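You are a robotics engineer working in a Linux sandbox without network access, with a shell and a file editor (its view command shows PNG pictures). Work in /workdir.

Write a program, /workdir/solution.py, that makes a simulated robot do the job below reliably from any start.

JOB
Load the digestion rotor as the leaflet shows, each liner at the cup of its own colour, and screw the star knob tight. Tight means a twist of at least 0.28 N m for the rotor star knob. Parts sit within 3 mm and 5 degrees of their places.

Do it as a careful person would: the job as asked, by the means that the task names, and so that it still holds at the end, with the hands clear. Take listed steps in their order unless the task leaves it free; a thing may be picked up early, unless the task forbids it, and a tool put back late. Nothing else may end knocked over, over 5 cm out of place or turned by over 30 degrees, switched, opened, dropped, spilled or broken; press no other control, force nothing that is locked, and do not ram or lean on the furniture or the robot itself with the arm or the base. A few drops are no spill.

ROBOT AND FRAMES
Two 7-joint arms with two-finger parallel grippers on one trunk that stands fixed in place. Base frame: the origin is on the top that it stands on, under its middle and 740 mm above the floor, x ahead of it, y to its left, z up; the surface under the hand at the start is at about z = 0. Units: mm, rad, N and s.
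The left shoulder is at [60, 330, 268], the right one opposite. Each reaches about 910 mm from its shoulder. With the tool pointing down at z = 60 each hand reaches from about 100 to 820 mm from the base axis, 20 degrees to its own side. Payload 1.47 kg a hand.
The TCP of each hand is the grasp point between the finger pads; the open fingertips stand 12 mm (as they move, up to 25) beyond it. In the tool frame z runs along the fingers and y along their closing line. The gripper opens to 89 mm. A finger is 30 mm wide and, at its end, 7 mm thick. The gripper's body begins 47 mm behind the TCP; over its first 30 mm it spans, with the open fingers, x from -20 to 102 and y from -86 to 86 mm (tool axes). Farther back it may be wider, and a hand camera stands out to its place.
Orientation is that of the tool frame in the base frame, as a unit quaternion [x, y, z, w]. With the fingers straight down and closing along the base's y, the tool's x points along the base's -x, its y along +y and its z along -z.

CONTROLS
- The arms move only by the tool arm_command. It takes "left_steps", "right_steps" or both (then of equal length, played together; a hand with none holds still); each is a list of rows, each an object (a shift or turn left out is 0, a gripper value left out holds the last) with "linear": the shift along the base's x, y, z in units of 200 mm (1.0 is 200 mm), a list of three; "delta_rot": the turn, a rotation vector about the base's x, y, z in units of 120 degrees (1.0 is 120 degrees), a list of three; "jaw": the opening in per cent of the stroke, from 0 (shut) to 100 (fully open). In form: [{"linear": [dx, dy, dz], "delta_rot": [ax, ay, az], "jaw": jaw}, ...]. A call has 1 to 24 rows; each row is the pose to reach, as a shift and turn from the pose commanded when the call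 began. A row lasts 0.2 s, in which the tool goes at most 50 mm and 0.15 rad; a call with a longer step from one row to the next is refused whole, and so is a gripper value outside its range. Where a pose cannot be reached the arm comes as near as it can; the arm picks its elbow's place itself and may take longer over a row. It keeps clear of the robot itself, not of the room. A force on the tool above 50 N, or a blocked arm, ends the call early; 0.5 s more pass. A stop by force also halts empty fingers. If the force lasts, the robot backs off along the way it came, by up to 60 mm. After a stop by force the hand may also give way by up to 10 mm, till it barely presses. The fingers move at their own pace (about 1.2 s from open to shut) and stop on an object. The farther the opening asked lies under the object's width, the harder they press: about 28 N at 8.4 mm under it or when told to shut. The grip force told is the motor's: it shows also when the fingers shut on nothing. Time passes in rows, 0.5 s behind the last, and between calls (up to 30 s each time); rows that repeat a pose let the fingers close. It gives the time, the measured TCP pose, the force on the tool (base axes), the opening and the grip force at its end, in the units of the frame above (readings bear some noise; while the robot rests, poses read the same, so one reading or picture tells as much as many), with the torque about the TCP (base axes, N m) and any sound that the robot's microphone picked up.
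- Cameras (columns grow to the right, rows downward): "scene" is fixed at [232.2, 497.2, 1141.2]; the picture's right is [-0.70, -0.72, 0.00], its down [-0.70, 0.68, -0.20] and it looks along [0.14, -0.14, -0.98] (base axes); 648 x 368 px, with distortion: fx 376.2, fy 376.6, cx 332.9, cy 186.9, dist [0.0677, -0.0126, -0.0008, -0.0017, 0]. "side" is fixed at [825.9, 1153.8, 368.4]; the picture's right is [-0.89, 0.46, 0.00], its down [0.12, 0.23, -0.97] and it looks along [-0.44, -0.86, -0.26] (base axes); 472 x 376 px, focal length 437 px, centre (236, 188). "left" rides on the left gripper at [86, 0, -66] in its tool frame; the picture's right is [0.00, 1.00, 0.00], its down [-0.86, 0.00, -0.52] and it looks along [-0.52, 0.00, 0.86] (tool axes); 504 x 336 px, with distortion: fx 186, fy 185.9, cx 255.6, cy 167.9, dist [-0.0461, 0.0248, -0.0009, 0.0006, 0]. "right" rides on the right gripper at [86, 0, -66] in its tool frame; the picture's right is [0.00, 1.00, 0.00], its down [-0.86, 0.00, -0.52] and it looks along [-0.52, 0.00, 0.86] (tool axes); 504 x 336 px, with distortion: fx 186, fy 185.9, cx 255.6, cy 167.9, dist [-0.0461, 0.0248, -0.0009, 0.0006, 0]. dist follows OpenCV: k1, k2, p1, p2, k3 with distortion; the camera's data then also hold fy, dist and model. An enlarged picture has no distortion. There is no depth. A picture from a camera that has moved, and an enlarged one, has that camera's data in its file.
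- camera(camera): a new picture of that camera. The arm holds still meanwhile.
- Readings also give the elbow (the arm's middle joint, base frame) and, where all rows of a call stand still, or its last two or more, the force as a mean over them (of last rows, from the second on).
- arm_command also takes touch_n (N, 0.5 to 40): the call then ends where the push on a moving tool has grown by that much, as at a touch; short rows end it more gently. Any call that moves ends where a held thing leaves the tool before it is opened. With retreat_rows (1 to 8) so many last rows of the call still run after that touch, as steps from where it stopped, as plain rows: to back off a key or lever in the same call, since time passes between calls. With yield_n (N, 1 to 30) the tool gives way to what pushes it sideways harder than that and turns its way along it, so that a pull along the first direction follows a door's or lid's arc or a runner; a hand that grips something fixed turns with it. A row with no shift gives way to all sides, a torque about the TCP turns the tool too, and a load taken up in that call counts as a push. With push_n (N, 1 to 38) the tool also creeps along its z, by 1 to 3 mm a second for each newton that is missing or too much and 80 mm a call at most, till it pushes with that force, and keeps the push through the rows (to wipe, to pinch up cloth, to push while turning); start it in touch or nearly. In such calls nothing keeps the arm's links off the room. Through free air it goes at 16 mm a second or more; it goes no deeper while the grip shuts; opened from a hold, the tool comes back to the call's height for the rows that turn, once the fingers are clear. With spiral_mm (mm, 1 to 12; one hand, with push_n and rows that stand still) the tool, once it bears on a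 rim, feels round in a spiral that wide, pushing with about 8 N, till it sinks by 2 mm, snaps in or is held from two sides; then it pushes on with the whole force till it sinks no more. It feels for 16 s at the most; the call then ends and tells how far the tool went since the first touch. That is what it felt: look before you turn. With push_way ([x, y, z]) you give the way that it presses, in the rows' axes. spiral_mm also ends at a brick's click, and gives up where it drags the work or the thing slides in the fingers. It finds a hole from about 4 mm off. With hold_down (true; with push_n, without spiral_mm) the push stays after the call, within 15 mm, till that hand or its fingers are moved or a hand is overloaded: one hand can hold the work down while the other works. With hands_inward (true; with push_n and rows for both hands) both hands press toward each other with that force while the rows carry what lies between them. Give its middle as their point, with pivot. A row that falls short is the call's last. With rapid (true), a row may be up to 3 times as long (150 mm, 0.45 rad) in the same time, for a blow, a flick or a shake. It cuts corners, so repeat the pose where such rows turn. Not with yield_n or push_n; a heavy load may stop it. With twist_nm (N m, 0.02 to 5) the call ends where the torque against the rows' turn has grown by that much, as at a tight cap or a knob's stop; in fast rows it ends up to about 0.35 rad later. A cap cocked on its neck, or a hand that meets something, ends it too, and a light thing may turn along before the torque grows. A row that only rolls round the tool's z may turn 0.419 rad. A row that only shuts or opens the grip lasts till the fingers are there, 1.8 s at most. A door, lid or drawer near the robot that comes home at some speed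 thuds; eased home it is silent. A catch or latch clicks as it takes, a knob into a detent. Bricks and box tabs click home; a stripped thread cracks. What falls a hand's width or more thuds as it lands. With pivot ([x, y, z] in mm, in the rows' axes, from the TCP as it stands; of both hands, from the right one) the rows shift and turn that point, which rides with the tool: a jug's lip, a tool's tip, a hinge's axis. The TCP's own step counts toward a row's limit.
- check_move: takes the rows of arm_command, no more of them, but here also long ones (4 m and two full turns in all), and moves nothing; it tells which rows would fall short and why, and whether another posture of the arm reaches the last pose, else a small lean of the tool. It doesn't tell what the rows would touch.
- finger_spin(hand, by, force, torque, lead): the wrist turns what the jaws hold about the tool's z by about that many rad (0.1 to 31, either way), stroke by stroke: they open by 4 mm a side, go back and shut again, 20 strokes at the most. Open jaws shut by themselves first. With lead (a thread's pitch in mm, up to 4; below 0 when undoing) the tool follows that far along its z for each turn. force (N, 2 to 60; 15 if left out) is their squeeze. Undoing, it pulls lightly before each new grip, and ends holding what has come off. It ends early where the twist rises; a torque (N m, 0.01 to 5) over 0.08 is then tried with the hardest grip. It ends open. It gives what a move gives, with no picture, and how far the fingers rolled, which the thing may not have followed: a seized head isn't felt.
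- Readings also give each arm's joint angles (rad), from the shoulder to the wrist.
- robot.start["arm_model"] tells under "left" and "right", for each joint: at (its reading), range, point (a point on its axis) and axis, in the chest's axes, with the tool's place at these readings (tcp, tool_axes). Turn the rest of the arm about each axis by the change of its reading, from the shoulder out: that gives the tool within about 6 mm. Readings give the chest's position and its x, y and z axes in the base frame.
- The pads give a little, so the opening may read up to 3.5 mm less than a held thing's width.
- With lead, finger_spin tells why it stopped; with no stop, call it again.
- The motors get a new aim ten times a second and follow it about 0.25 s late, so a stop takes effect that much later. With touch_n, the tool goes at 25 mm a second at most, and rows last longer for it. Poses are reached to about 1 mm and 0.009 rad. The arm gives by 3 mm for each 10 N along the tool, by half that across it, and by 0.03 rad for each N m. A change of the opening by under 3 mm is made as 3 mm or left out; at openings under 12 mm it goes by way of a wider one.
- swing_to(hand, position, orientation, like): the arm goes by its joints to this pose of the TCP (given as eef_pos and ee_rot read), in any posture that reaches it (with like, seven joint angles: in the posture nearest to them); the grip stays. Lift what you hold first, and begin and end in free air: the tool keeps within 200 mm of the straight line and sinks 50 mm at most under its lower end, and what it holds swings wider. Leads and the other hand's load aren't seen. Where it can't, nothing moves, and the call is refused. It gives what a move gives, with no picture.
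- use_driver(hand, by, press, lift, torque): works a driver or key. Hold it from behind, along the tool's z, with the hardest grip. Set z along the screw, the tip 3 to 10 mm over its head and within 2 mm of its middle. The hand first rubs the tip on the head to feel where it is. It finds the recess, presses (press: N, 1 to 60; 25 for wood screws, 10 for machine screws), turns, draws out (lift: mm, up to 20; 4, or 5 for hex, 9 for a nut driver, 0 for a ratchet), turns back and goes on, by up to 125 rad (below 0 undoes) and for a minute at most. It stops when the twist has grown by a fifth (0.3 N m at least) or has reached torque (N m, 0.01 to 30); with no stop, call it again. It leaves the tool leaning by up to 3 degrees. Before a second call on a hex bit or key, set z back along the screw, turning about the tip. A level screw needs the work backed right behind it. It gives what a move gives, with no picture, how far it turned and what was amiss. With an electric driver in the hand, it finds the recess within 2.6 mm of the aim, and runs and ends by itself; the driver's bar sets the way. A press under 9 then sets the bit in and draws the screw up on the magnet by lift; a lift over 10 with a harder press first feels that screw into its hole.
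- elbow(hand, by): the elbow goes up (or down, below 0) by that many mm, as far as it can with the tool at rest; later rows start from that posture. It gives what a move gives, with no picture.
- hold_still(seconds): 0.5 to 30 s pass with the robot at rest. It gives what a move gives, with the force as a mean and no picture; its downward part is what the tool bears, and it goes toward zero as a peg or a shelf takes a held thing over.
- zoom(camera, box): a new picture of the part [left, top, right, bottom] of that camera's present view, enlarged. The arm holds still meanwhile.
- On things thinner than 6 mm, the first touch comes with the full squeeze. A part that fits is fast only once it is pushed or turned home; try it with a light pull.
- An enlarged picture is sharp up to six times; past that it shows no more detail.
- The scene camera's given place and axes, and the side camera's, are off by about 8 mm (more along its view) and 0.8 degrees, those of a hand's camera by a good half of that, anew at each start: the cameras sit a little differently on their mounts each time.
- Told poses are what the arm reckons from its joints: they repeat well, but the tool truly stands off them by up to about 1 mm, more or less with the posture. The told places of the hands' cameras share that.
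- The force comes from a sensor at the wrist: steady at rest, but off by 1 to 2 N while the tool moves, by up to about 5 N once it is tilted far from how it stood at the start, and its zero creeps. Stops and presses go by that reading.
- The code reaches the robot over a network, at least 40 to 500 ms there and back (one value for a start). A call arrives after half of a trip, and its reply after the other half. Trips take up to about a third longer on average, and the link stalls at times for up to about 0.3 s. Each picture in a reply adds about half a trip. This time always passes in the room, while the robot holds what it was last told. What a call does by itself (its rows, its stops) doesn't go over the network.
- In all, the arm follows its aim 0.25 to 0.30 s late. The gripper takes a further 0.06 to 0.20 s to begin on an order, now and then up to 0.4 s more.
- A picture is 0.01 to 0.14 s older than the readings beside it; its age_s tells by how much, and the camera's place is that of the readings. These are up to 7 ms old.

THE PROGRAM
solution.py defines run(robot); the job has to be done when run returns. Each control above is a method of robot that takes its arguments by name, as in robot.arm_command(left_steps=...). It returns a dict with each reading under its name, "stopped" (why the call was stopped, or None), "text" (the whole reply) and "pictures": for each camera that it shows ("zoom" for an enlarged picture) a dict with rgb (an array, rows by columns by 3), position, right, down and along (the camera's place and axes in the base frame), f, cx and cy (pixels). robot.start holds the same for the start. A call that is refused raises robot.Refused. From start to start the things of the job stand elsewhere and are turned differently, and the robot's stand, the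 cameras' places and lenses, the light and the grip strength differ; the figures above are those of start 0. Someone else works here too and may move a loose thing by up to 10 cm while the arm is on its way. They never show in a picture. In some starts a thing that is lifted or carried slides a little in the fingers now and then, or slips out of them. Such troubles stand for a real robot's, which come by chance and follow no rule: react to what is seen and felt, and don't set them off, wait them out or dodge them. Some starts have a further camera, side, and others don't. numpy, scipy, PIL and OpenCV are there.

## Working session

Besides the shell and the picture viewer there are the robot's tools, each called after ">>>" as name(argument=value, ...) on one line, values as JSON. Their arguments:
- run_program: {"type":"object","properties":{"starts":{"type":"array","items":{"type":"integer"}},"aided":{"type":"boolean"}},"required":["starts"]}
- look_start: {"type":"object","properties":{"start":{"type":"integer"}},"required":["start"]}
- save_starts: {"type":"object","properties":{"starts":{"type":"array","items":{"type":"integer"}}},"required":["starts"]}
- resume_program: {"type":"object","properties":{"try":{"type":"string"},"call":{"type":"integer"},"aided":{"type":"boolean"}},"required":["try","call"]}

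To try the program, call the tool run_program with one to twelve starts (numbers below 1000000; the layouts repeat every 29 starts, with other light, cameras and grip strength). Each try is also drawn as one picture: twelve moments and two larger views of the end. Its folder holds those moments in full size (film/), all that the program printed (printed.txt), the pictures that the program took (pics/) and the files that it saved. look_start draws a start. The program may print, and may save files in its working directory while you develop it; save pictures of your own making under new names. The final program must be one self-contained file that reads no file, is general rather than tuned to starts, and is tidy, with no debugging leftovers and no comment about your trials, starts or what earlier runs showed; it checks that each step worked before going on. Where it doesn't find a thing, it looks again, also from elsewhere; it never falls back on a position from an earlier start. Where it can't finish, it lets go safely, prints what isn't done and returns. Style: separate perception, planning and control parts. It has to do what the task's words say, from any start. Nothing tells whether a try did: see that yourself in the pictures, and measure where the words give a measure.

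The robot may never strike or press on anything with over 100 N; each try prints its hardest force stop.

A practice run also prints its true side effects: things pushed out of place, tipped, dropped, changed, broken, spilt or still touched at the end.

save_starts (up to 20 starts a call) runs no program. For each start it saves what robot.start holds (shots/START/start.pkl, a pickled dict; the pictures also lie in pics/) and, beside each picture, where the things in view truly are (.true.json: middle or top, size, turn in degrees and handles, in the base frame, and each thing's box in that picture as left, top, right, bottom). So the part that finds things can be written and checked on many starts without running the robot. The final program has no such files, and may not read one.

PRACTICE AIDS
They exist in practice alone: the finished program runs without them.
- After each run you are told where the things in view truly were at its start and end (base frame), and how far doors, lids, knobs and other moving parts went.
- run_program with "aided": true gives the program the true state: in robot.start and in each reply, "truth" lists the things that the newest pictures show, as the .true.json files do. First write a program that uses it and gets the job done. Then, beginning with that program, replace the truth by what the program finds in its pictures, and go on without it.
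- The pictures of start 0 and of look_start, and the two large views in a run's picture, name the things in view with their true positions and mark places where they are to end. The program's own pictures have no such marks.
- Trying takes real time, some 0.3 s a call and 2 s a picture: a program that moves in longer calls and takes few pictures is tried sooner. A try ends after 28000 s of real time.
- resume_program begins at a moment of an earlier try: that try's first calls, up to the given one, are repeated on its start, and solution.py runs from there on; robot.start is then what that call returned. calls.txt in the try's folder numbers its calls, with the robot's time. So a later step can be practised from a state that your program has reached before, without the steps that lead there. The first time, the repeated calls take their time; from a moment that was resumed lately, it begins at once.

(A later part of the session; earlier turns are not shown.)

```bash
cd /workdir && cp -r src src_bak17 && cat src/i_job.py | sed -n 1,520p
```

```text
# ======================================================================================
# The job
# ======================================================================================

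class Unfinished(Exception):
    """The job can't be carried on."""


class RotorInDoubt(Trouble):
    """The rotor, or what is on it, is not as it was thought to be."""


class GripInDoubt(Trouble):
    """The held part may not sit in the fingers as it was thought to."""


class TableInDoubt(Trouble):
    """The hand has met something where nothing was thought to be."""


SETBACKS = Trouble, ValueError, cv2.error   # a fit that breaks down is tried again, too
SEAT_HEIGHTS = {SLEEVE: PLATE_FLOOR, LINER: PLATE_FLOOR, LID: 110.0, CROSS: 123.0, KNOB: 153.0}   # of the undersides
AIMED_TWIST, LEAST_TWIST = 0.45, 0.36   # N m, both with a margin over the 0.28 that is asked
SUPPORTS = {LINER: SLEEVE, LID: LINER}
GOOD_PLAN = 6.0   # the worth from which no better plan is looked for
HANDY = -10.0     # the worth from which a grip on a fallen part is likely to stand it up
ON_ITS_SIDE = 1.3   # the tilt beyond which a part that is let go stays lying
SURE = 0.6   # the outline score from which a thing counts as seen


@dataclass(frozen=True)
class Seat:
    """Where a part belongs: at one of the four cups, or on the spindle."""
    kind: Kind
    cup: int = None
    colour: str = None

    def __str__(self):
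        return self.kind.name + (f" at the {self.colour} cup" if self.colour else "")

    @property
    def pose(self):
        """In the rotor's frame."""
        middle = np.zeros(3) if self.cup is None else CUP_CIRCLE * toward(self.cup * np.pi / 2)
        return Pose.standing(*middle[:2], SEAT_HEIGHTS[self.kind])

    @property
    def rim(self):
        """The height at which the part's underside meets what it goes into or over."""
        if self.kind in SUPPORTS:
            return SEAT_HEIGHTS[SUPPORTS[self.kind]] + SUPPORTS[self.kind].height
        return CUP_TOP if self.kind is SLEEVE else SPINDLE_TOP

    @property
    def brink(self):
        """The height of the part's underside at which it is lined up, with the rim in view below it."""
        return self.rim + (55 if self.kind is CROSS else 35)

    @property
    def hover(self):
        """The height at which the part's underside is carried over the rotor."""
        return max(OVER_ROTOR, self.brink)

    def let_go(self, hold):
        """How far over its seat a part is let go: fingers can't follow a liner all the way into its sleeve."""
        if self.kind is not LINER:
            return 0.0
        lowest = hold.inverse().place(hand_skin(GRIPS[LINER].width))[:, 2].min()
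        return max(self.rim + 3.0 - self.pose.p[2] - lowest, 0.0)

    def holds(self, part):
        """Whether a part, with its pose in the rotor's frame, sits well within the tolerances."""
        off = part.middle - self.pose.place(part.kind.height / 2 * UP)
        askew = abs(wrap(part.pose.yaw, np.pi / 2)) if part.kind is CROSS else 0.0
        return level_distance(off, 0) < 2.7 and abs(off[2]) < 2.4 and max(part.pose.tilt, askew) < 0.06

    def bears(self, part):
        """Whether a part, with its pose in the rotor's frame, is on this seat, well or not."""
        off = part.pose.p - self.pose.p
        return part.pose.tilt < 0.1 and level_distance(off, 0) < 5 and -5 < off[2] < 13

    def takes(self, part):
        return part.kind is self.kind and (part.kind is not LINER or part.colour == self.colour)


@dataclass
class Plan:
    """How a part is to be taken."""
    worth: float
    hand: Hand
    part: Thing
    tool: Pose
    width: float    # of the part where it is gripped
    spare: float = PICK_SPARE
    direct: bool = False   # whether this grip can also seat it


class Bench:
    """What is known of the table, and the looking that keeps it up to date."""

    def __init__(self, robot):
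        self.robot = robot
        self.hands = [Hand(robot, side) for side in ("left", "right")]
        self.hand, self.idle = self.hands
        self.rotor = self.leaflet = self.colours = None
        self.doubt = 35.0
        self.loose = []     # parts on the table
        self.lost = []      # parts that are no longer where they were last seen
        self.loaded = {}    # seat: part, with its pose in the rotor's frame
        self.table = []     # spots where parts have stood

    # ---- What is known

    def assembly(self):
        return dict(zip(self.loaded, carried(self.rotor.pose, self.loaded.values())))

    def things(self):
        return [self.rotor, *self.assembly().values(), *self.loose]

    def room(self, other_arm=None):
        """What is in the way of the working arm, or of the idle one if the other arm's shape is given."""
        other_arm = self.idle.shape() if other_arm is None else other_arm
        return Room(self.things() + self.lost + MAST + other_arm, self.leaflet, self.doubt)

    def room_for(self, hand):
        """What will be in a hand's way once it is the working one."""
        return self.room() if hand is self.hand else self.room(self.hand.arm.shape(self.berths(self.hand)[0]))

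    def berths(self, hand, *spots):
        """Poses to park a hand in, away from where the other arm reaches out to these spots and to the rotor."""
        other = next(other for other in self.hands if other is not hand)
        work = np.vstack([np.linspace(other.arm.shoulder, spot, 8) for spot in (*spots, self.rotor.pose.p)])
        return parking_poses(hand.arm, self.room([]), work)

    def screens(self, but=None):
        """What may hide a thing from the working hand's camera."""
        hand = self.hand
        near = [fingers(hand.tool, hand.gap)] + ([hand.load] if hand.held else [])
        return [thing for thing in self.things() + MAST + hand.shape(0.0)[:2] + near
                if but is None or thing.kind is not but.kind or np.linalg.norm(thing.pose.p - but.pose.p) > 12]

    def free_spots(self, arm, room):
        """Spots of the table to leave a part at, those with much room round them and easy to reach first."""
        spots = np.array([(a + b) / 2 for a, b in itertools.combinations_with_replacement(self.table, 2)]) * [1, 1, 0]
        worth = np.minimum(room.distance(spots + 10 * UP), 90) - 0.03 * level_distance(spots, self.rotor.pose.p)
        worth -= 0.2 * np.maximum(np.abs(level_distance(spots, arm.shoulder) - 430) - 110, 0)
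        chosen = []
        for spot in spots[np.argsort(-worth)]:
            if len(chosen) < 15 and all(level_distance(spot, other) > 50 for other in chosen):
                chosen.append(spot)
        return chosen

    def missing(self):
        """The kinds of which fewer parts are known than the kit has."""
        known = [*self.loose, *self.loaded.values(), *([self.hand.held] if self.hand.held else [])]
        return [kind for kind, count in KIT.items() if sum(part.kind is kind for part in known) < count]

    # ---- The first survey

    def survey(self):
        self.find_rotor_and_leaflet()
        self.hands.sort(key=lambda hand: level_distance(hand.arm.shoulder, self.rotor.pose.p))
        self.take_over(self.hands[0])
        pictures = []
        for picture in self.tour(self.rotor.pose.p, 350.0):
            pictures.append(picture)
            self.look_for_standing(picture)
        leaflet, evidence = refine_leaflet(pictures, self.leaflet)
        if evidence > 0.4:
            self.leaflet, self.doubt = leaflet, 6.0
        self.search()

    def find_rotor_and_leaflet(self):
        pictures = [Picture(self.robot.start["pictures"][name]) for name in ("scene", "left", "right")]
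        for roll in (0.0, 1.6, -1.6, None):
            self.leaflet, evidence = find_leaflet(pictures[-6:])
            centre = self.leaflet.place([0, -150, 0]) if evidence > 0.35 else np.array([350.0, 0, 0])
            pose, self.colours, score = max((find_rotor(picture, centre, 450) for picture in pictures[-3:]),
                                            key=lambda found: found[2])
            if evidence > 0.35 and score > 0.5:
                self.rotor = Thing(ROTOR, pose)
                return
            if roll is not None:
                for hand in self.hands:
                    start = polar(hand.arm, hand.tool)
                    with suppress(Trouble):
                        hand.follow([polar_leg(hand.arm, start, np.array([start[0], 300, 500, roll, 0, 0, 0]))])
                pictures += [Picture(self.robot.camera(camera="scene")["pictures"]["scene"])]
                pictures += [hand.picture() for hand in self.hands]
        raise Unfinished("the rotor and its leaflet were not found")

    def take_over(self, hand):
        """Makes a hand the working one, with the other arm parked."""
        self.hand, self.idle = sorted(self.hands, key=lambda other: other is not hand)
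        self.park(self.idle, self.room(hand.shape()))
        if not hand.calibrated:
            self.calibrate()

    def park(self, hand, room, *spots):
        for goal in self.berths(hand, *spots)[:12]:
            with suppress(Trouble):
                hand.travel(goal, room)
                return

    def make_way(self, spot):
        """Parks the idle arm anew, away from a spot that the working one is to reach."""
        self.park(self.hand, self.room())
        self.park(self.idle, self.room(self.hand.shape()), spot)

    def visit(self, spot, height):
        """Takes the hand over a spot with its camera on four sides in turn, yielding at each."""
        rolls = np.array([-2.2, -0.75, 0.75, 2.2]) * (-1 if self.hand.arm.roll(self.hand.tool) > 0 else 1)
        for roll in rolls:
            goal = viewing_pose(self.hand.arm, self.room(), spot, height, roll, self.hand.skin())
            if goal is not None:
                with suppress(Trouble):
                    self.hand.travel(goal, self.room())
                    yield

    def tour(self, spot, height):
        return (self.hand.picture() for _ in self.visit(spot, height))

    def calibrate(self):
        """Finds how the hand's camera sits on its mount, and with that the rotor's true place."""
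        for height in (265.0, 310.0, 240.0, 285.0):
            self.hand.mount[:] = 0
            sightings = []
            for _ in self.visit(self.rotor.pose.p, height):
                picture = self.hand.close_up(self.rotor.pose.place(arc(115 if sightings else 140, 12, 16)[0]))
                rotor = self.sight_rotor(picture, 27.0)
                if rotor is not None:
                    sightings.append((picture, rotor))
                    self.rotor = Thing(ROTOR, Pose.standing(*rotor.pose.p[:2], yaw=rotor.pose.yaw))
            if len(sightings) >= 3:
                rotor, misfit = fit_mount(sightings, self.rotor, self.loaded.values())
                log("calibration", self.hand.side, self.hand.mount[:3] * 1e3, self.hand.mount[3:], misfit, [t.score for _, t in sightings])
                if misfit < 0.45:
                    self.rotor, self.hand.calibrated = rotor, True
                    return
        raise Unfinished("the rotor could not be measured")

    def sight_rotor(self, picture, depth):
        """The rotor as it appears in a picture, from a camera whose distance is in doubt by `depth`; or None."""
        riders = self.loaded.values()
        if riders:
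            rotor, colours = find_loaded_rotor(picture, self.rotor, riders, self.colours), self.colours
        else:
            pose, colours, _ = find_rotor(picture, self.rotor.pose.p, 130)
            quarter = colours.index(self.colours[0])
            rotor = Thing(ROTOR, pose @ Pose.standing(0, 0, yaw=quarter * np.pi / 2))
            colours = colours[quarter:] + colours[:quarter]
        rotor = settle_at_any_depth(picture, rotor, carried(rotor.pose, riders), 4.5, depth)
        rotor = fit_pose(picture, rotor, carried(rotor.pose, riders), HELD if depth else STANDING)
        log("sight rotor", rotor.score, rotor.pose.p, rotor.pose.yaw)
        if rotor.score < 0.4:
            return None
        self.colours = colours
        return rotor

    def check_rotor(self):
        """Looks at the rotor from above until it is seen; returns whether it has moved."""
        before = self.rotor.pose
        for _ in self.visit(before.p, 330.0):
            rotor = self.sight_rotor(self.hand.close_up(before.place(arc(200, 12, 16)[0])), 0.0)
            if rotor is not None:
                self.rotor = Thing(ROTOR, Pose.standing(*rotor.pose.p[:2], yaw=rotor.pose.yaw))
                return level_distance(rotor.pose.p, before.p) > 4 or abs(wrap(rotor.pose.yaw - before.yaw)) > 0.05
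        raise Unfinished("the rotor is no longer to be seen")

    # ---- Keeping track of the loose parts

    def bare_room(self):
        """What stands on the table and stays there when an arm moves."""
        return replace(self.room(), things=self.things() + MAST + [hand.shape(0.0)[0] for hand in self.hands])

    def admit(self, picture, part):
        """Counts a part in if a close-up bears it out and it is none of those already known."""
        if part.kind is LINER:
            part.colour = band_colour(picture, part, self.screens())
        known = [*self.loose, *self.assembly().values()]
        named = part.kind is not LINER or part.colour not in [other.colour for other in known] + [None]
        apart = all(np.linalg.norm(part.middle - other.middle) > 24 for other in known)
        solid = part.stands or part.kind is CROSS or see_through(picture, part, self.things()) < 0.85
        log("found", part.kind.name, part.middle, np.degrees(part.pose.tilt), part.score, part.colour, coloured_like(picture, part), apart, "" if part.stands else see_through(picture, part, self.things()))
        if part.score > SURE and named and apart and solid and coloured_like(picture, part):
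            self.loose.append(part)
            self.lost = [other for other in self.lost if other.kind in self.missing()]
            return True
        return False

    def look_for_standing(self, picture):
        """Adds the missing parts that a wide picture hints at. A lost one may have landed on the rotor's plate."""
        room = self.bare_room().without(self.rotor) if self.lost else self.bare_room()
        hints = find_parts(picture, self.missing(), self.rotor.pose.p, 640, self.screens(), room.could_stand)
        for hint in [hint for hint in hints if hint.score > 0.35][:20]:
            if hint.kind in self.missing() and room.in_front(hint.top, picture.pose.p):
                close = self.hand.close_up(thing_skin(hint, 1.15 if self.lost else 1.0))
                part = settle_standing(close, hint, self.screens(), self.rotor)
                if self.admit(close, part) and part.stands and not self.lost:
                    self.table.append(part.pose.p)

    def look_for_fallen(self, spot):
        """Adds the lost parts that lie round a spot, on the table or on other things."""
        room, screens = self.bare_room(), self.screens()
        picture = self.hand.close_up(spot * [1, 1, 0] + arc(190.0, 20.0, 16)[0])
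        eye = picture.pose.p
        debug_picture(picture, [], [], "search")

        def could_lie(middles):
            return (room.distance(middles, 30.0) > 5) & ~hidden(middles, eye, room.things) & room.in_front(middles, eye)

        near_rotor = level_distance(spot, self.rotor.pose.p) <= 150
        for perched, kind in itertools.product((False, True) if near_rotor else (False,), KIT):
            if not any(part.kind is kind for part in self.lost):
                continue
            search = (self.rotor.pose.p, 120.0, PERCHES) if perched else (spot, 240.0, RESTS[kind])
            for hint in find_fallen(picture, kind, *search, could_lie)[:4]:
                log("fallen?", kind.name, hint.middle, np.degrees(hint.pose.tilt), hint.score)
                if kind in self.missing():
                    close = self.hand.close_up(thing_skin(hint, 1.3))
                    part = settle_fallen(close, hint, screens, 8.0)
                    debug_picture(close, [part], screens, "fallen")
                    if shown_share(close, part, screens) > 0.5:
                        self.admit(close, part)

    def review(self, picture):
        """Brings the parts that a picture shows well up to date; those that are gone are looked for in it."""
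        for part in list(self.loose):
            screens = self.screens(part)
            if picture.scale(part.top) < 0.5 or level_distance(part.top, picture.pose.p) > 260 \
                    or shown_share(picture, part, screens) < (0.7 if part.stands else 0.5):
                continue
            if part.stands:
                view, seen = picture, fit_pose(picture, settle(picture, part, screens, 6.0), screens, STANDING)
                seen.pose = Pose.standing(*seen.pose.p[:2], yaw=seen.pose.yaw)
            else:
                view = self.hand.close_up(thing_skin(part, 1.3))
                seen = find_again(view, part, screens, 8.0)
                log("review fallen", seen.kind.name, seen.middle, seen.middle - part.middle, np.degrees(seen.pose.tilt), seen.score)
                debug_picture(view, [seen], screens, "review")
            if seen.score > 0.7 or seen.score > (0.35 if part.stands else 0.5) and coloured_like(view, seen):
                part.pose, part.score = seen.pose, seen.score
            else:
                log("gone", part.kind.name, part.pose.p, seen.score)
                self.loose.remove(part)
                self.lost.append(part)
        if self.missing():
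            self.look_for_standing(picture)

    def look_round(self, spot, all_sides=False):
        """Looks at a spot from one side after another, until all parts are known or, if asked, from all sides."""
        for picture in self.tour(spot, 320.0):
            self.review(picture)
            if self.lost:
                self.look_for_fallen(spot)
            if not (all_sides or self.missing()):
                return

    def search(self, far=True):
        """Looks round the spots where parts were lost and then, if `far`, all over the table, until all are known."""
        spots = [part.pose.p for part in self.lost]
        if far:
            grid = self.leaflet.place([(across, back, 0) for across in (-560, -190, 190, 560) for back in (-380, -20)])
            spots += sorted([self.rotor.pose.p, *grid], key=lambda spot: level_distance(spot, self.rotor.pose.p))
        for spot in spots:
            if self.missing():
                self.look_round(spot)


class Loader:
    """The steps of the leaflet."""
    TRIES = 10

    def __init__(self, bench):
        self.bench = bench
        self.checked = set()   # seats whose parts were seen to sit well
        self.tried = []        # tool poses that the present step has used
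        self.twist = None      # of the knob, once it is tight

    @property
    def hand(self):
        return self.bench.hand

    def seats(self):
        """All seats in the leaflet's order; within a step, the cup that is most hemmed in by the robot comes first."""
        bench = self.bench
        cups = sorted(enumerate(bench.colours), key=lambda cup: level_distance(
            bench.rotor.pose.place(Seat(SLEEVE, *cup).pose.p), bench.hands[0].arm.shoulder))
        return [Seat(kind, *cup) for kind in (SLEEVE, LINER, LID) for cup in cups] + [Seat(CROSS), Seat(KNOB)]

    def work(self):
        """Goes through the steps in their order, trying again after any trouble."""
        troubles = Counter()
        while self.twist is None:
            seat = next((seat for seat in self.seats() if seat not in self.checked), None)
            try:
                if seat is None:
                    self.twist = self.tighten()
                else:
                    self.load(seat)
            except SETBACKS as trouble:
                log("TRACE", "" if isinstance(trouble, Trouble) else __import__("traceback").format_exc())
                print(f"{seat or 'tightening'}: {trouble}")
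                troubles[seat] += 1
                if troubles[seat] == self.TRIES:
                    raise Unfinished(f"{self.TRIES} tries at one step failed")
                with suppress(*SETBACKS):
                    self.recover(seat, trouble)

    def load(self, seat):
        if self.hand.held:
            self.check_grip()
            if not (seat.takes(self.hand.held) and self.put_options(self.hand, seat, self.hand.held, self.hand.width)):
                self.set_aside()
        if self.hand.held is None:
            self.fetch(seat)
        if seat not in self.bench.loaded:
            self.insert(seat)
        self.inspect(seat)
        self.checked.add(seat)
        self.tried.clear()
        self.hand.wary = False

    @contextmanager
    def trying(self, tool):
        """Notes a tool pose that leads to trouble."""
        try:
            yield
        except Trouble:
            self.tried.append(tool)
            raise

    def untried_first(self, hand, options):
        """Ranks (worth, tool pose) pairs anew, so that a second try differs from the first.

        Where the arm fell short, it is to differ in the lean or in the hand.
        """
        def doubts(tool):
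            balked = [other for other in hand.balked if np.linalg.norm(tool.p - other.p) < 40]
            same_lean = sum(abs(tool.tilt - other.tilt) < 0.08 for other in balked)
            return sum(tool.is_near(other, 15.0, 0.15) for other in self.tried) + len(balked) + same_lean

        return sorted(((worth - 8 * doubts(tool), tool) for worth, tool in options), key=lambda option: -option[0])

    # ---- Taking a part

    def put_options(self, hand, seat, held, width, room=None):
        """Tool poses at which a hand seats a part held in this way, best first."""
        rotor, let_go = self.bench.rotor.pose, seat.let_go(held.pose)
        if -held.pose.R[2, 2] < np.cos(0.15 if seat.kind is KNOB else 0.65) or let_go > 32:
            return []
        place = rotor @ seat.pose.raised(let_go)
        outward = None if seat.cup is None else heading(place.p - rotor.p)
        room = (room or self.bench.room()).cleared(place.p, SLEEVE, LINER)
        turns = QUARTER_TURNS if seat.kind is CROSS else ANY_TURN
        gap, rise = width + RELEASE_SPARE, seat.hover - place.p[2]
        return self.untried_first(hand, put_poses(hand.arm, room, held.pose, gap, place, turns, rise, outward))

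    def plans(self, hand, seat, parts):
        """Ways for a hand to take one of these standing parts for a seat."""
        plans, room, grip = [], self.bench.room_for(hand), GRIPS[seat.kind]
        styles = [(12 * abs(lean) + 9 * grip.depths.index(depth), lean, depth)
                  for lean in np.radians(LEANS) for depth in grip.depths]
        for cost, lean, depth in sorted(styles, key=lambda style: style[0]):
            if any(plan.worth > max(11 - cost, 0) for plan in plans):
                break
            for part in parts:
                picks = self.untried_first(hand, pick_poses(hand.arm, room, part, lean, depth))
                for worth, tool in picks[:3 if part.kind is CROSS else 1]:
                    puts = self.put_options(hand, seat, held_by(tool, part), grip.width, room)
                    worth = (min(worth, puts[0][0]) if puts else worth - 45) - cost - 4 * self.bench.hands.index(hand)
                    plans.append(Plan(worth, hand, part, tool, grip.width, direct=bool(puts)))
        return plans

    def best_plan(self, seat, parts):
        """The best way to take one of these standing parts, or None. The arm nearer to the rotor is asked first."""
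        plans = []
        for hand in self.bench.hands:
            if not any(plan.worth > GOOD_PLAN for plan in plans):
                plans += self.plans(hand, seat, parts)
        return max(plans, key=lambda plan: plan.worth, default=None)

    def righting_options(self, hand, part, spare=PICK_SPARE):
        room = self.bench.room_for(hand)
        spots = self.bench.free_spots(hand.arm, room)
        return self.untried_first(hand, righting_poses(hand.arm, room, part, spare, spots))

    def righting_plan(self):
        """The best way to take a part that has fallen, or has landed on something; or None."""
        fallen, plans = [part for part in self.bench.loose if not part.stands], []
        for part in fallen:
            if part.upright and (plan := self.best_plan(self.seat_of(part), [part])):
                return replace(plan, direct=False)
        for hand, spare, part in itertools.product(self.bench.hands, (PICK_SPARE, 7.0), fallen):
            if not part.upright and not any(plan.worth > HANDY for plan in plans):
                cost = 6 * self.bench.hands.index(hand) + 0.5 * (PICK_SPARE - spare)
                plans += [Plan(worth - cost, hand, part, tool, GRIPS[part.kind].girth, spare)
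                          for worth, tool in self.righting_options(hand, part, spare)[:1]]
        return max(plans, key=lambda plan: plan.worth, default=None)

    def clearing_plan(self, parts):
        """A way to take away the standing part that is nearest to one of these; or None."""
        def nearness(other):
            return min(distance_to(part, thing_skin(other)).min() for part in parts)

        for other in sorted((other for other in self.bench.loose if other.stands and other not in parts), key=nearness):
            plan = self.best_plan(self.seat_of(other), [other]) if nearness(other) < 70 else None
            if plan is not None:
                return replace(plan, direct=False)
        return None

    def seat_of(self, part):
        return next(seat for seat in self.seats() if seat.takes(part) and seat not in self.bench.loaded)

    def count_in_seated(self):
        """Counts as loaded what was taken for loose, but is on its seat."""
        bench = self.bench
        for seat, part in itertools.product(self.seats(), list(bench.loose)):
```

```bash
cd /workdir && cat src/i_job.py | sed -n 520,970p
```

```text
        for seat, part in itertools.product(self.seats(), list(bench.loose)):
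            rider = carried(bench.rotor.pose.inverse(), [part])[0]
            if seat not in bench.loaded and seat.takes(part) and seat.bears(rider):
                bench.loose.remove(part)
                bench.loaded[seat] = rider

    def fetch(self, seat):
        """Takes a part for an empty seat.

        Before that it stands up what has fallen, and moves what is in the way or badly placed.
        """
        bench, looked_again = self.bench, False
        for _ in range(10):
            if seat not in bench.loaded and not any(map(seat.takes, bench.loose)):
                bench.search()
            self.count_in_seated()
            if seat in bench.loaded:
                return
            parts = list(filter(seat.takes, bench.loose))
            if not parts:
                raise Unfinished(f"no part was found for the {seat}")
            standing = [part for part in parts if part.stands]
            plan = self.righting_plan() or self.best_plan(seat, standing) or self.clearing_plan(parts)
            if plan is None:
                if looked_again:
                    raise Unfinished(f"the part for the {seat} is out of reach")
                bench.make_way(parts[0].middle)
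                bench.look_round(parts[0].middle, all_sides=True)
                looked_again = True
                continue
            log("choice", plan.hand.side, plan.worth, plan.direct)
            if plan.hand is not self.hand:
                bench.take_over(plan.hand)
            self.pick(plan)
            if plan.direct:
                return
            self.set_aside()
        raise Trouble("no grip was found that can seat the part")

    def pick(self, plan):
        """Goes over a part, looks at it afresh, grips it and lifts it."""
        bench, hand, part = self.bench, self.hand, plan.part
        planned, gap = replace(part), plan.width + plan.spare
        hand.set_gap(gap)
        with self.trying(plan.tool):
            hand.travel(plan.tool.raised(OVER_PARTS), bench.room())
        bench.review(hand.picture())
        if part not in bench.loose:
            raise Trouble("the part is no longer where it was")
        if planned.upright and part.upright:
            if part.kind.period:
                tool = part.pose @ planned.pose.inverse() @ plan.tool
            else:
                tool = plan.tool.shifted(part.pose.p - planned.pose.p)
            options = best_descents(hand.arm, bench.room().without(part), [tool], gap, OVER_PARTS)
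        else:
            options = [] if planned.upright else self.righting_options(hand, part, plan.spare)
        if not options:
            raise Trouble("the way down to the part is not free")
        tool = max(options, key=lambda option: option[0] + 4 * option[1].is_near(plan.tool, 15.0, 0.15))[1]
        log("pick", part.kind.name, part.colour, part.pose.p, "moved", part.middle - planned.middle, part.score, polar(hand.arm, tool))
        with self.trying(tool):
            if not tool.is_near(plan.tool, 15.0, 0.15):
                hand.travel(tool.raised(OVER_PARTS), bench.room())
            self.grip(part, tool, plan.width)
            self.unstick()
            bench.loose.remove(part)
            hand.move(tool.raised(OVER_PARTS), 30.0)
        self.check_grip()

    def grip(self, part, tool, width):
        """Comes straight down on a part and closes on it, with a look just over it and, if it stands, beside it."""
        hand = self.hand
        hand.check_way(tool)
        hand.move(tool.raised(hand.tool.p[2] - tool.p[2]))
        brink = thing_skin(part)[:, 2].max() + 8 - tool.place(hand.skin())[:, 2].min()
        for stop in (tool.raised(brink), tool):
            if hand.feel_down(stop, touch=5.0) and hand.tool.p[2] > tool.p[2] + 2.0:
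                raise TableInDoubt("the hand met something on the way down")
            if stop is not tool or part.stands:
                seen = self.confirm(part)
        hand.close_on(width, 16.0 if part.toppled and part.kind.small else None)
        held = held_by(hand.tool, seen)
        hand.held = held.shifted(held.middle * [0, -1, 0])

    def confirm(self, part):
        """The part from close by, if it is still where the fingers are heading."""
        picture, screens = self.hand.close_up(thing_skin(part, 1.3)), self.bench.screens(part)
        seen = fit_pose(picture, settle(picture, part, screens, 3.0), screens, STANDING if part.stands else LEANING)
        if seen.score < 0.4 and not part.stands:
            seen = find_again(picture, part, screens, 4.0)
        log("confirm", part.kind.name, seen.score, seen.middle - part.middle, shown_share(picture, part, screens))
        debug_picture(picture, [seen], screens, "confirm")
        if seen.score < 0.4 or level_distance(seen.middle, part.middle) > 4.5:
            raise Trouble("the part is no longer where it was")
        return seen

    def unstick(self):
        """Lifts a gripped part a little, and leaves it if it doesn't come freely."""
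        hand = self.hand
        tool = hand.tool
        if hand.play(straight(tool, tool.raised(12), 4.0), touch_n=10.0) and hand.grips:
            hand.play([tool, tool])
            hand.release()
            raise Trouble("the part does not come free")

    def check_grip(self):
        if not self.hand.grips:
            raise Trouble("the part has left the fingers")

    # ---- Setting a part down

    def set_down_pose(self):
        """A tool pose that leaves the held part on the table, as upright and as easy to take again as may be."""
        hand, room = self.hand, self.bench.room()
        gap, spots = hand.width + RELEASE_SPARE, self.bench.free_spots(hand.arm, room)
        for tilt, rest in rests_of(hand.held, gap):
            lying, ranked = tilt > ON_ITS_SIDE, []
            turns = ANY_TURN[::4] if lying else ANY_TURN
            for spot in spots:
                options = put_poses(hand.arm, room, rest.inverse(), gap, Pose.standing(*spot), turns, OVER_PARTS)
                for _, tool in self.untried_first(hand, options)[:6 if lying else 1]:
                    part = carried(tool, [hand.held])[0]
                    if room.distance(thing_skin(part), 30.0).min() > 12:
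                        ranked.append((self.handiness(part), tool))
                        if ranked[-1][0] > HANDY:
                            return tool
            if ranked:
                return max(ranked, key=lambda option: option[0])[1]
        raise Unfinished(f"there is no free spot to set the {hand.held.kind.name} down")

    def handiness(self, part):
        """The worth of the next grip on a part that is let go like this: to its seat or, if it lies, to standing."""
        if part.upright:
            plan = self.best_plan(self.seat_of(part), [part.shifted(-part.lowest * UP)])
            return 0.0 if plan is not None and plan.direct else -np.inf
        if part.pose.tilt <= ON_ITS_SIDE:
            return 0.0
        part = part.tipped(np.radians(124 if part.kind is LID else 90))
        options = self.righting_options(self.hand, part.shifted(-part.lowest * UP))
        return options[0][0] if options else -np.inf

    def glance_at_held(self):
        """Brings the held part's pose up to date if it can be made out."""
        hand = self.hand
        with suppress(Trouble):
            self.measure_held(hand.close_up(thing_skin(hand.load, 1.5)), self.bench.things())
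        self.check_grip()

    def set_aside(self):
        """Leaves the held part on the table."""
        bench, hand = self.bench, self.hand
        self.glance_at_held()
        planned = self.set_down_pose()
        place = planned @ hand.held.pose
        log("set down", hand.held.kind.name, place.p, np.degrees(place.tilt), polar(hand.arm, planned))
        with self.trying(planned):
            hand.travel(planned.raised(OVER_PARTS), bench.room())
            self.glance_at_held()
            tool = place @ hand.held.pose.inverse()
            if not tool.is_near(planned, 8.0, 0.06):
                raise Trouble("the part has slid in the fingers")
            hand.check_way(tool)
            hand.move(tool.raised(30), 25.0)
            hand.feel_down(tool.raised(-tool.place(hand_skin(round(hand.gap)))[:, 2].min() - 5), [tool.p[2]])
        self.check_grip()
        part = hand.load
        log("  down", hand.tool.p - tool.p, hand.read("contact_force"), hand.read("joint angles"))
        hand.release()
        if part.upright and abs(part.lowest) < 6:
            bench.loose.append(replace(part, pose=Pose.standing(*part.pose.p[:2], yaw=part.pose.yaw)))
        else:
            bench.lost.append(part)
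            self.tried.append(tool)
        hand.move(tool.raised(OVER_PARTS), 30.0)
        bench.search(far=False)

    # ---- Seating a part

    def measure_held(self, picture, screens=()):
        hand = self.hand
        self.check_grip()
        shade = fingers(hand.tool, hand.gap - 4.0)   # right beside the pads, a part's edges are lost in their shade
        seen = find_held(picture, hand.load, hand.tool, [shade, *screens])
        change = hand.held.pose.inverse() @ hand.tool.inverse() @ seen.pose  # dev
        log("held", seen.score, "shift", change.p, "turn", Rotation.from_matrix(change.R).as_rotvec(degrees=True), "gap", hand.gap)
        debug_picture(picture, [seen], [shade, *screens], "held")
        if seen.score < (0.5 if seen.pose.is_near(hand.load.pose, 4.0, 0.1) else SURE):
            raise GripInDoubt("the part in the fingers could not be made out")
        hand.held = replace(hand.held, pose=hand.tool.inverse() @ seen.pose)

    def measure(self, picture, thing, slack):
        screens = self.bench.screens(thing)
        seen = fit_pose(picture, settle(picture, thing, screens, 4.5), screens, slack)
        log("measure", thing.kind.name, seen.score, "shift", seen.pose.p - thing.pose.p, "top", seen.top - thing.top, "tilt", np.degrees(seen.pose.tilt))
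        debug_picture(picture, [seen], screens, "measure")
        if seen.score < 0.35:
            raise RotorInDoubt(f"the {thing.kind.name} is not where it was")
        return seen

    def aim(self, seat, place, whole):
        """Measures the held part and its seat in one picture; returns the part's pose when seated."""
        bench, hand = self.bench, self.hand
        below = replace(seat, kind=SUPPORTS.get(seat.kind))
        support = bench.rotor if whole or below not in bench.loaded else bench.assembly()[below]
        picture = hand.close_up(np.vstack([thing_skin(hand.load), thing_skin(support)]))
        self.measure_held(picture)
        seen = self.measure(picture, support, STANDING if support is bench.rotor else LEANING)
        if support is bench.rotor:
            bench.rotor = replace(seen, pose=Pose.standing(*seen.pose.p, yaw=seen.pose.yaw))
            middle = bench.rotor.pose.place(seat.pose.p)
        else:
            middle = seen.top + (seat.pose.p[2] - seat.rim) * UP
            ideal = (bench.rotor.pose.place(seat.pose.p) - middle) * [1, 1, 0]
            middle += ideal * min(0.4 / np.linalg.norm(ideal), 1.0)
        yaw = place.yaw - (wrap(place.yaw - bench.rotor.pose.yaw, np.pi / 2) if seat.kind is CROSS else 0)
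        return Pose.standing(*middle, yaw=yaw)

    def insert(self, seat):
        """Takes the held part to its seat, lowers it by feel, and lets go."""
        bench, hand = self.bench, self.hand
        place = self.line_up(seat)
        over_seat = self.lower(seat, place)
        if seat.kind is KNOB:
            # The thread is started before the fingers open, so that the knob stays on.
            turnable = free_turns(hand.arm, bench.room(), hand.tool)[1] * KNOB_STEP
            hand.twist(max(turnable, -4.5), axis=place.p, push_n=5.0)
            log("  twisted", hand.load.pose.p - place.p, hand.read("contact_force"))
        pose = hand.load.pose.raised(0.0 if seat.kind is KNOB else -over_seat)
        bench.loaded[seat] = replace(hand.held, pose=bench.rotor.pose.inverse() @ pose)
        hand.release()
        hand.move(hand.tool.raised(max(70.0, OVER_ROTOR + 25 - hand.tool.p[2])), 20.0)

    def line_up(self, seat):
        """Brings the held part straight over its seat; returns the part's pose when seated."""
        hand = self.hand
        options = self.put_options(hand, seat, hand.held, hand.width)
        if not options:
            raise Trouble("this grip can't seat the part")
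        if seat.kind is KNOB:
            options.sort(key=lambda option: -min(hand.arm.roll(option[1]), 2.1) - min(option[0], 8))
        tool = options[0][1]
        self.tried.append(tool)
        log("put", seat, options[0][0], polar(hand.arm, tool))
        place = tool @ hand.held.pose
        hand.travel(tool.raised(seat.hover - place.p[2]), self.bench.room())
        place = self.aim(seat, place, whole=True)
        for _ in range(3):
            hand.move(place.raised(seat.brink - place.p[2]) @ hand.held.pose.inverse(), 25.0)
            place = self.aim(seat, place, whole=False)
            log("  off", hand.load.pose.p - place.p, np.degrees(hand.load.pose.tilt), hand.read("joint angles"))
            if level_distance(hand.load.pose.p, place.p) < 1.5 and hand.load.pose.tilt < 0.03:
                break
        return place

    def lower(self, seat, place):
        """Lowers the held part toward its pose when seated; returns how far over its seat it has stopped."""
        hand, above = self.hand, self.hand.tool.p[2]
        tool = place @ hand.held.pose.inverse()
        hand.check_way(tool.raised(seat.let_go(hand.held.pose)))
        rim = tool.p[2] + seat.rim - seat.pose.p[2]
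        hand.move(tool.raised(rim - tool.p[2] + 8), 15.0)
        edges = [rim, tool.p[2]] + {CROSS: [tool.p[2] + 15], KNOB: [rim - 5]}.get(seat.kind, [])
        free = THREAD_LENGTH if seat.kind is KNOB else seat.let_go(hand.held.pose)
        beyond = 0.0 if seat.kind is LINER and free > 2 else 5.0
        touched = False
        for touch in (4.0, 7.0, 10.0, 10.0):   # a part that only rubs on the way goes on
            touched |= hand.feel_down(tool.raised(free - beyond), edges, touch)
            self.check_grip()
            if hand.tool.p[2] < tool.p[2] + free + 1.5 or hand.read("contact_force")[2] > 6:
                break
        short = hand.tool.p[2] - tool.p[2] - free
        if short > 3.5:   # it may have slid down in the fingers, and be home already
            self.glance_at_held()
            short = hand.load.pose.p[2] - place.p[2] - free
        log("  down", touched, "short", short, hand.tool.p - tool.p, hand.read("contact_force"), hand.gap)
        if short <= 3.5 and (touched or free):
            return free + short
        hand.move(hand.tool.raised(above - hand.tool.p[2]), 10.0)
        if short > 3.5:
            raise GripInDoubt(f"the part stopped {short:.0f} mm short of its seat")
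        raise RotorInDoubt("the part did not meet its seat")

    def sight(self, seat):
        """Measures a loaded part from where the hand is or, failing that, from other sides."""
        bench, hand = self.bench, self.hand
        for _ in itertools.chain([None], bench.visit(bench.assembly()[seat].pose.p, 265.0)):
            part = bench.assembly()[seat]
            with suppress(Trouble):
                picture = hand.close_up(thing_skin(part))
                seen = self.measure_knob(picture, part) if seat.kind is KNOB else self.measure(picture, part, LEANING)
                log("  coloured", coloured_like(picture, seen))
                plain = SURE if seat.kind is KNOB else 0.75
                if seen.score > plain or seen.score > 0.5 and coloured_like(picture, seen):
                    bench.loaded[seat] = replace(seen, pose=bench.rotor.pose.inverse() @ seen.pose)
                    return seen
        return None

    def inspect(self, seat):
        """Checks that a part sits in its place, and takes it out again if not."""
        bench, hand = self.bench, self.hand
        part = self.sight(seat)
        if part is None:
            bench.lost.append(bench.assembly()[seat])
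            del bench.loaded[seat]
            raise Trouble("the part is not in its seat")
        log("  seated", seat, bench.loaded[seat].pose.p - seat.pose.p, np.degrees(part.pose.tilt))
        if seat.kind is KNOB or seat.holds(bench.loaded[seat]):
            return
        room = bench.room().cleared(part.pose.p, SLEEVE, LINER, part.kind)
        for lean in np.radians(LEANS):
            for _, tool in pick_poses(hand.arm, room, part, lean, GRIPS[part.kind].depths[-1])[:1]:
                rise = seat.hover - part.pose.p[2]
                hand.set_gap(GRIPS[part.kind].width + RELEASE_SPARE)
                hand.travel(tool.raised(rise), bench.room())
                self.grip(part, tool, GRIPS[part.kind].width)
                self.unstick()
                del bench.loaded[seat]
                hand.move(tool.raised(rise), 8.0)
                raise Trouble("the part sat off its place")
        raise Unfinished(f"the {seat} sits off its place")

    # ---- The knob

    def measure_knob(self, picture, knob):
        """The knob on the spindle, at any height of the thread and any turn."""
        screens = self.bench.screens(knob)
        guesses = [replace(knob, pose=Pose.standing(*knob.pose.p[:2], SEAT_HEIGHTS[KNOB] + height))
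                   for height in np.arange(0, THREAD_LENGTH + 1, 1.5)]
        seen = best_scoring(settle(picture, guess, screens, 4.5, any_yaw=True) for guess in guesses)
        seen = fit_pose(picture, seen, screens, UPRIGHT)
        log("knob off axis", seen.pose.p - self.bench.rotor.pose.p)
        log("measure knob", seen.score, seen.pose.p - knob.pose.p, seen.pose.p[2], seen.pose.yaw)
        debug_picture(picture, [seen], screens, "knob")
        if seen.score < 0.35:
            raise Trouble("the knob could not be made out")
        return seen

    def tighten(self):
        """Runs the knob down its thread, stroke by stroke, and tightens it; returns the twist."""
        bench, hand, seat = self.bench, self.hand, Seat(KNOB)
        knob = self.sight(seat)
        if knob is None:
            self.checked.discard(seat)
            raise Trouble("the knob is not to be seen on the spindle")
        room = bench.room().cleared(knob.pose.p, KNOB)
        grips = pick_poses(hand.arm, room, knob, 0.0, 13.0, rise=70.0)
        if not grips:
            raise Unfinished("the knob is out of the hand's reach")
        wrench = Wrench(hand, grips[0][1], *free_turns(hand.arm, room, grips[0][1]))
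        log("wrench", wrench.stroke, knob.pose.p[2])
        hand.set_gap(GRIPS[KNOB].width + PICK_SPARE)
        hand.travel(wrench.tool.raised(70), bench.room())
        hand.move(wrench.tool.raised(25), 25.0)
        if hand.feel_down(wrench.tool, touch=5.0):
            raise RotorInDoubt("the hand met something on the way down")
        twist, left = 0.0, knob.pose.p[2] - seat.pose.p[2]
        for _ in range(80):
            if wrench.run(slowly=left - wrench.sunk < 2.0):
                twist = wrench.tighten(AIMED_TWIST)
            if twist >= LEAST_TWIST or wrench.sunk > left + 4.0:
                break
        hand.set_gap(GRIPS[KNOB].width + PICK_SPARE)
        hand.move(hand.tool.raised(70), 20.0)
        if twist < LEAST_TWIST:
            raise Trouble("the knob did not come tight")
        if self.sight(seat) is None or abs(bench.loaded[seat].pose.p[2] - seat.pose.p[2]) > 2.4:
            raise Trouble("the knob is tight but not down on the cross")
        return twist

    # ---- After trouble

    def recover(self, seat, trouble):
        """Gets the hand back into free air, and the knowledge of the table up to date."""
        bench, hand = self.bench, self.hand
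        spot, dropped = hand.tool.p, hand.held and not hand.grips
        if dropped:
            part, hand.held = hand.load, None
            log("lost at", part.pose.p, hand.gap)
            if level_distance(part.pose.p, bench.rotor.pose.p) < 150:
                self.doubt_last_step()
            if seat and seat.takes(part) and level_distance(part.pose.p, bench.rotor.pose.place(seat.pose.p)) < 12:
                bench.loaded[seat] = replace(part, pose=seat.pose)
            else:
                bench.lost.append(replace(part, pose=Pose.standing(*part.pose.p[:2])))
        self.back_off()
        bench.review(hand.picture())
        if isinstance(trouble, NoWay):
            bench.make_way(trouble.goal.p)
        if isinstance(trouble, (RotorInDoubt, GripInDoubt)) and bench.check_rotor():
            self.doubt_last_step()
        if isinstance(trouble, TableInDoubt) or dropped and bench.lost:
            bench.look_round(spot, all_sides=True)
        if hand.held is None:
            bench.search(far=False)
        elif isinstance(trouble, GripInDoubt):
            self.set_aside()

    def doubt_last_step(self):
        """Has the parts that lie uppermost on the rotor inspected again."""
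        kinds = [seat.kind for seat in self.bench.loaded]
        self.checked = {seat for seat in self.checked if seat.kind is not kinds[-1]}

    def back_off(self):
        """Opens empty fingers, and lifts the hand over the parts on the table."""
        hand = self.hand
        if hand.held is None:
            hand.set_gap(max(hand.gap + 3, hand.width + RELEASE_SPARE))
        lowest = hand.tool.place(hand.skin())[:, 2].min()
        with suppress(Trouble):
            if lowest < OVER_PARTS:
                hand.move(hand.tool.raised(OVER_PARTS - lowest), 20.0)

    # ---- The end

    def outstanding(self):
        """The steps that are not done."""
        if self.bench.rotor is None:
            return ["everything"]
        return [str(seat) for seat in self.seats() if seat not in self.checked] + ["tightening the knob"]

    def stand_back(self):
        """Sets down what is still held, and takes the hand well clear of the things."""
        hand = self.hand
        for _ in range(3):
            if hand.held and hand.grips:
                with suppress(Unfinished, *SETBACKS):
                    self.back_off()
                    self.set_aside()
        with suppress(Trouble):
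            if hand.held and hand.grips:
                hand.feel_down(hand.tool.raised(-hand.load.lowest - 5))
                hand.release()
            hand.held = None
            self.back_off()
            hand.move(hand.tool.raised(max(OVER_ROTOR + 120 - hand.tool.p[2], 0)))
        if self.bench.rotor is not None:
            self.bench.park(hand, self.bench.room())


def run(robot):
    loader = Loader(Bench(robot))
    try:
        loader.bench.survey()
        log("parts", [(part.kind.name, part.colour, part.pose.p.round()[:2].tolist()) for part in loader.bench.loose], loader.bench.missing())
        loader.work()
        print(f"The rotor is loaded and the knob tightened to {loader.twist:.2f} N m.")
    except (Unfinished, *SETBACKS) as reason:
        print(f"Stopped because {reason}. Not done: {', '.join(loader.outstanding())}.")
    loader.stand_back()
```

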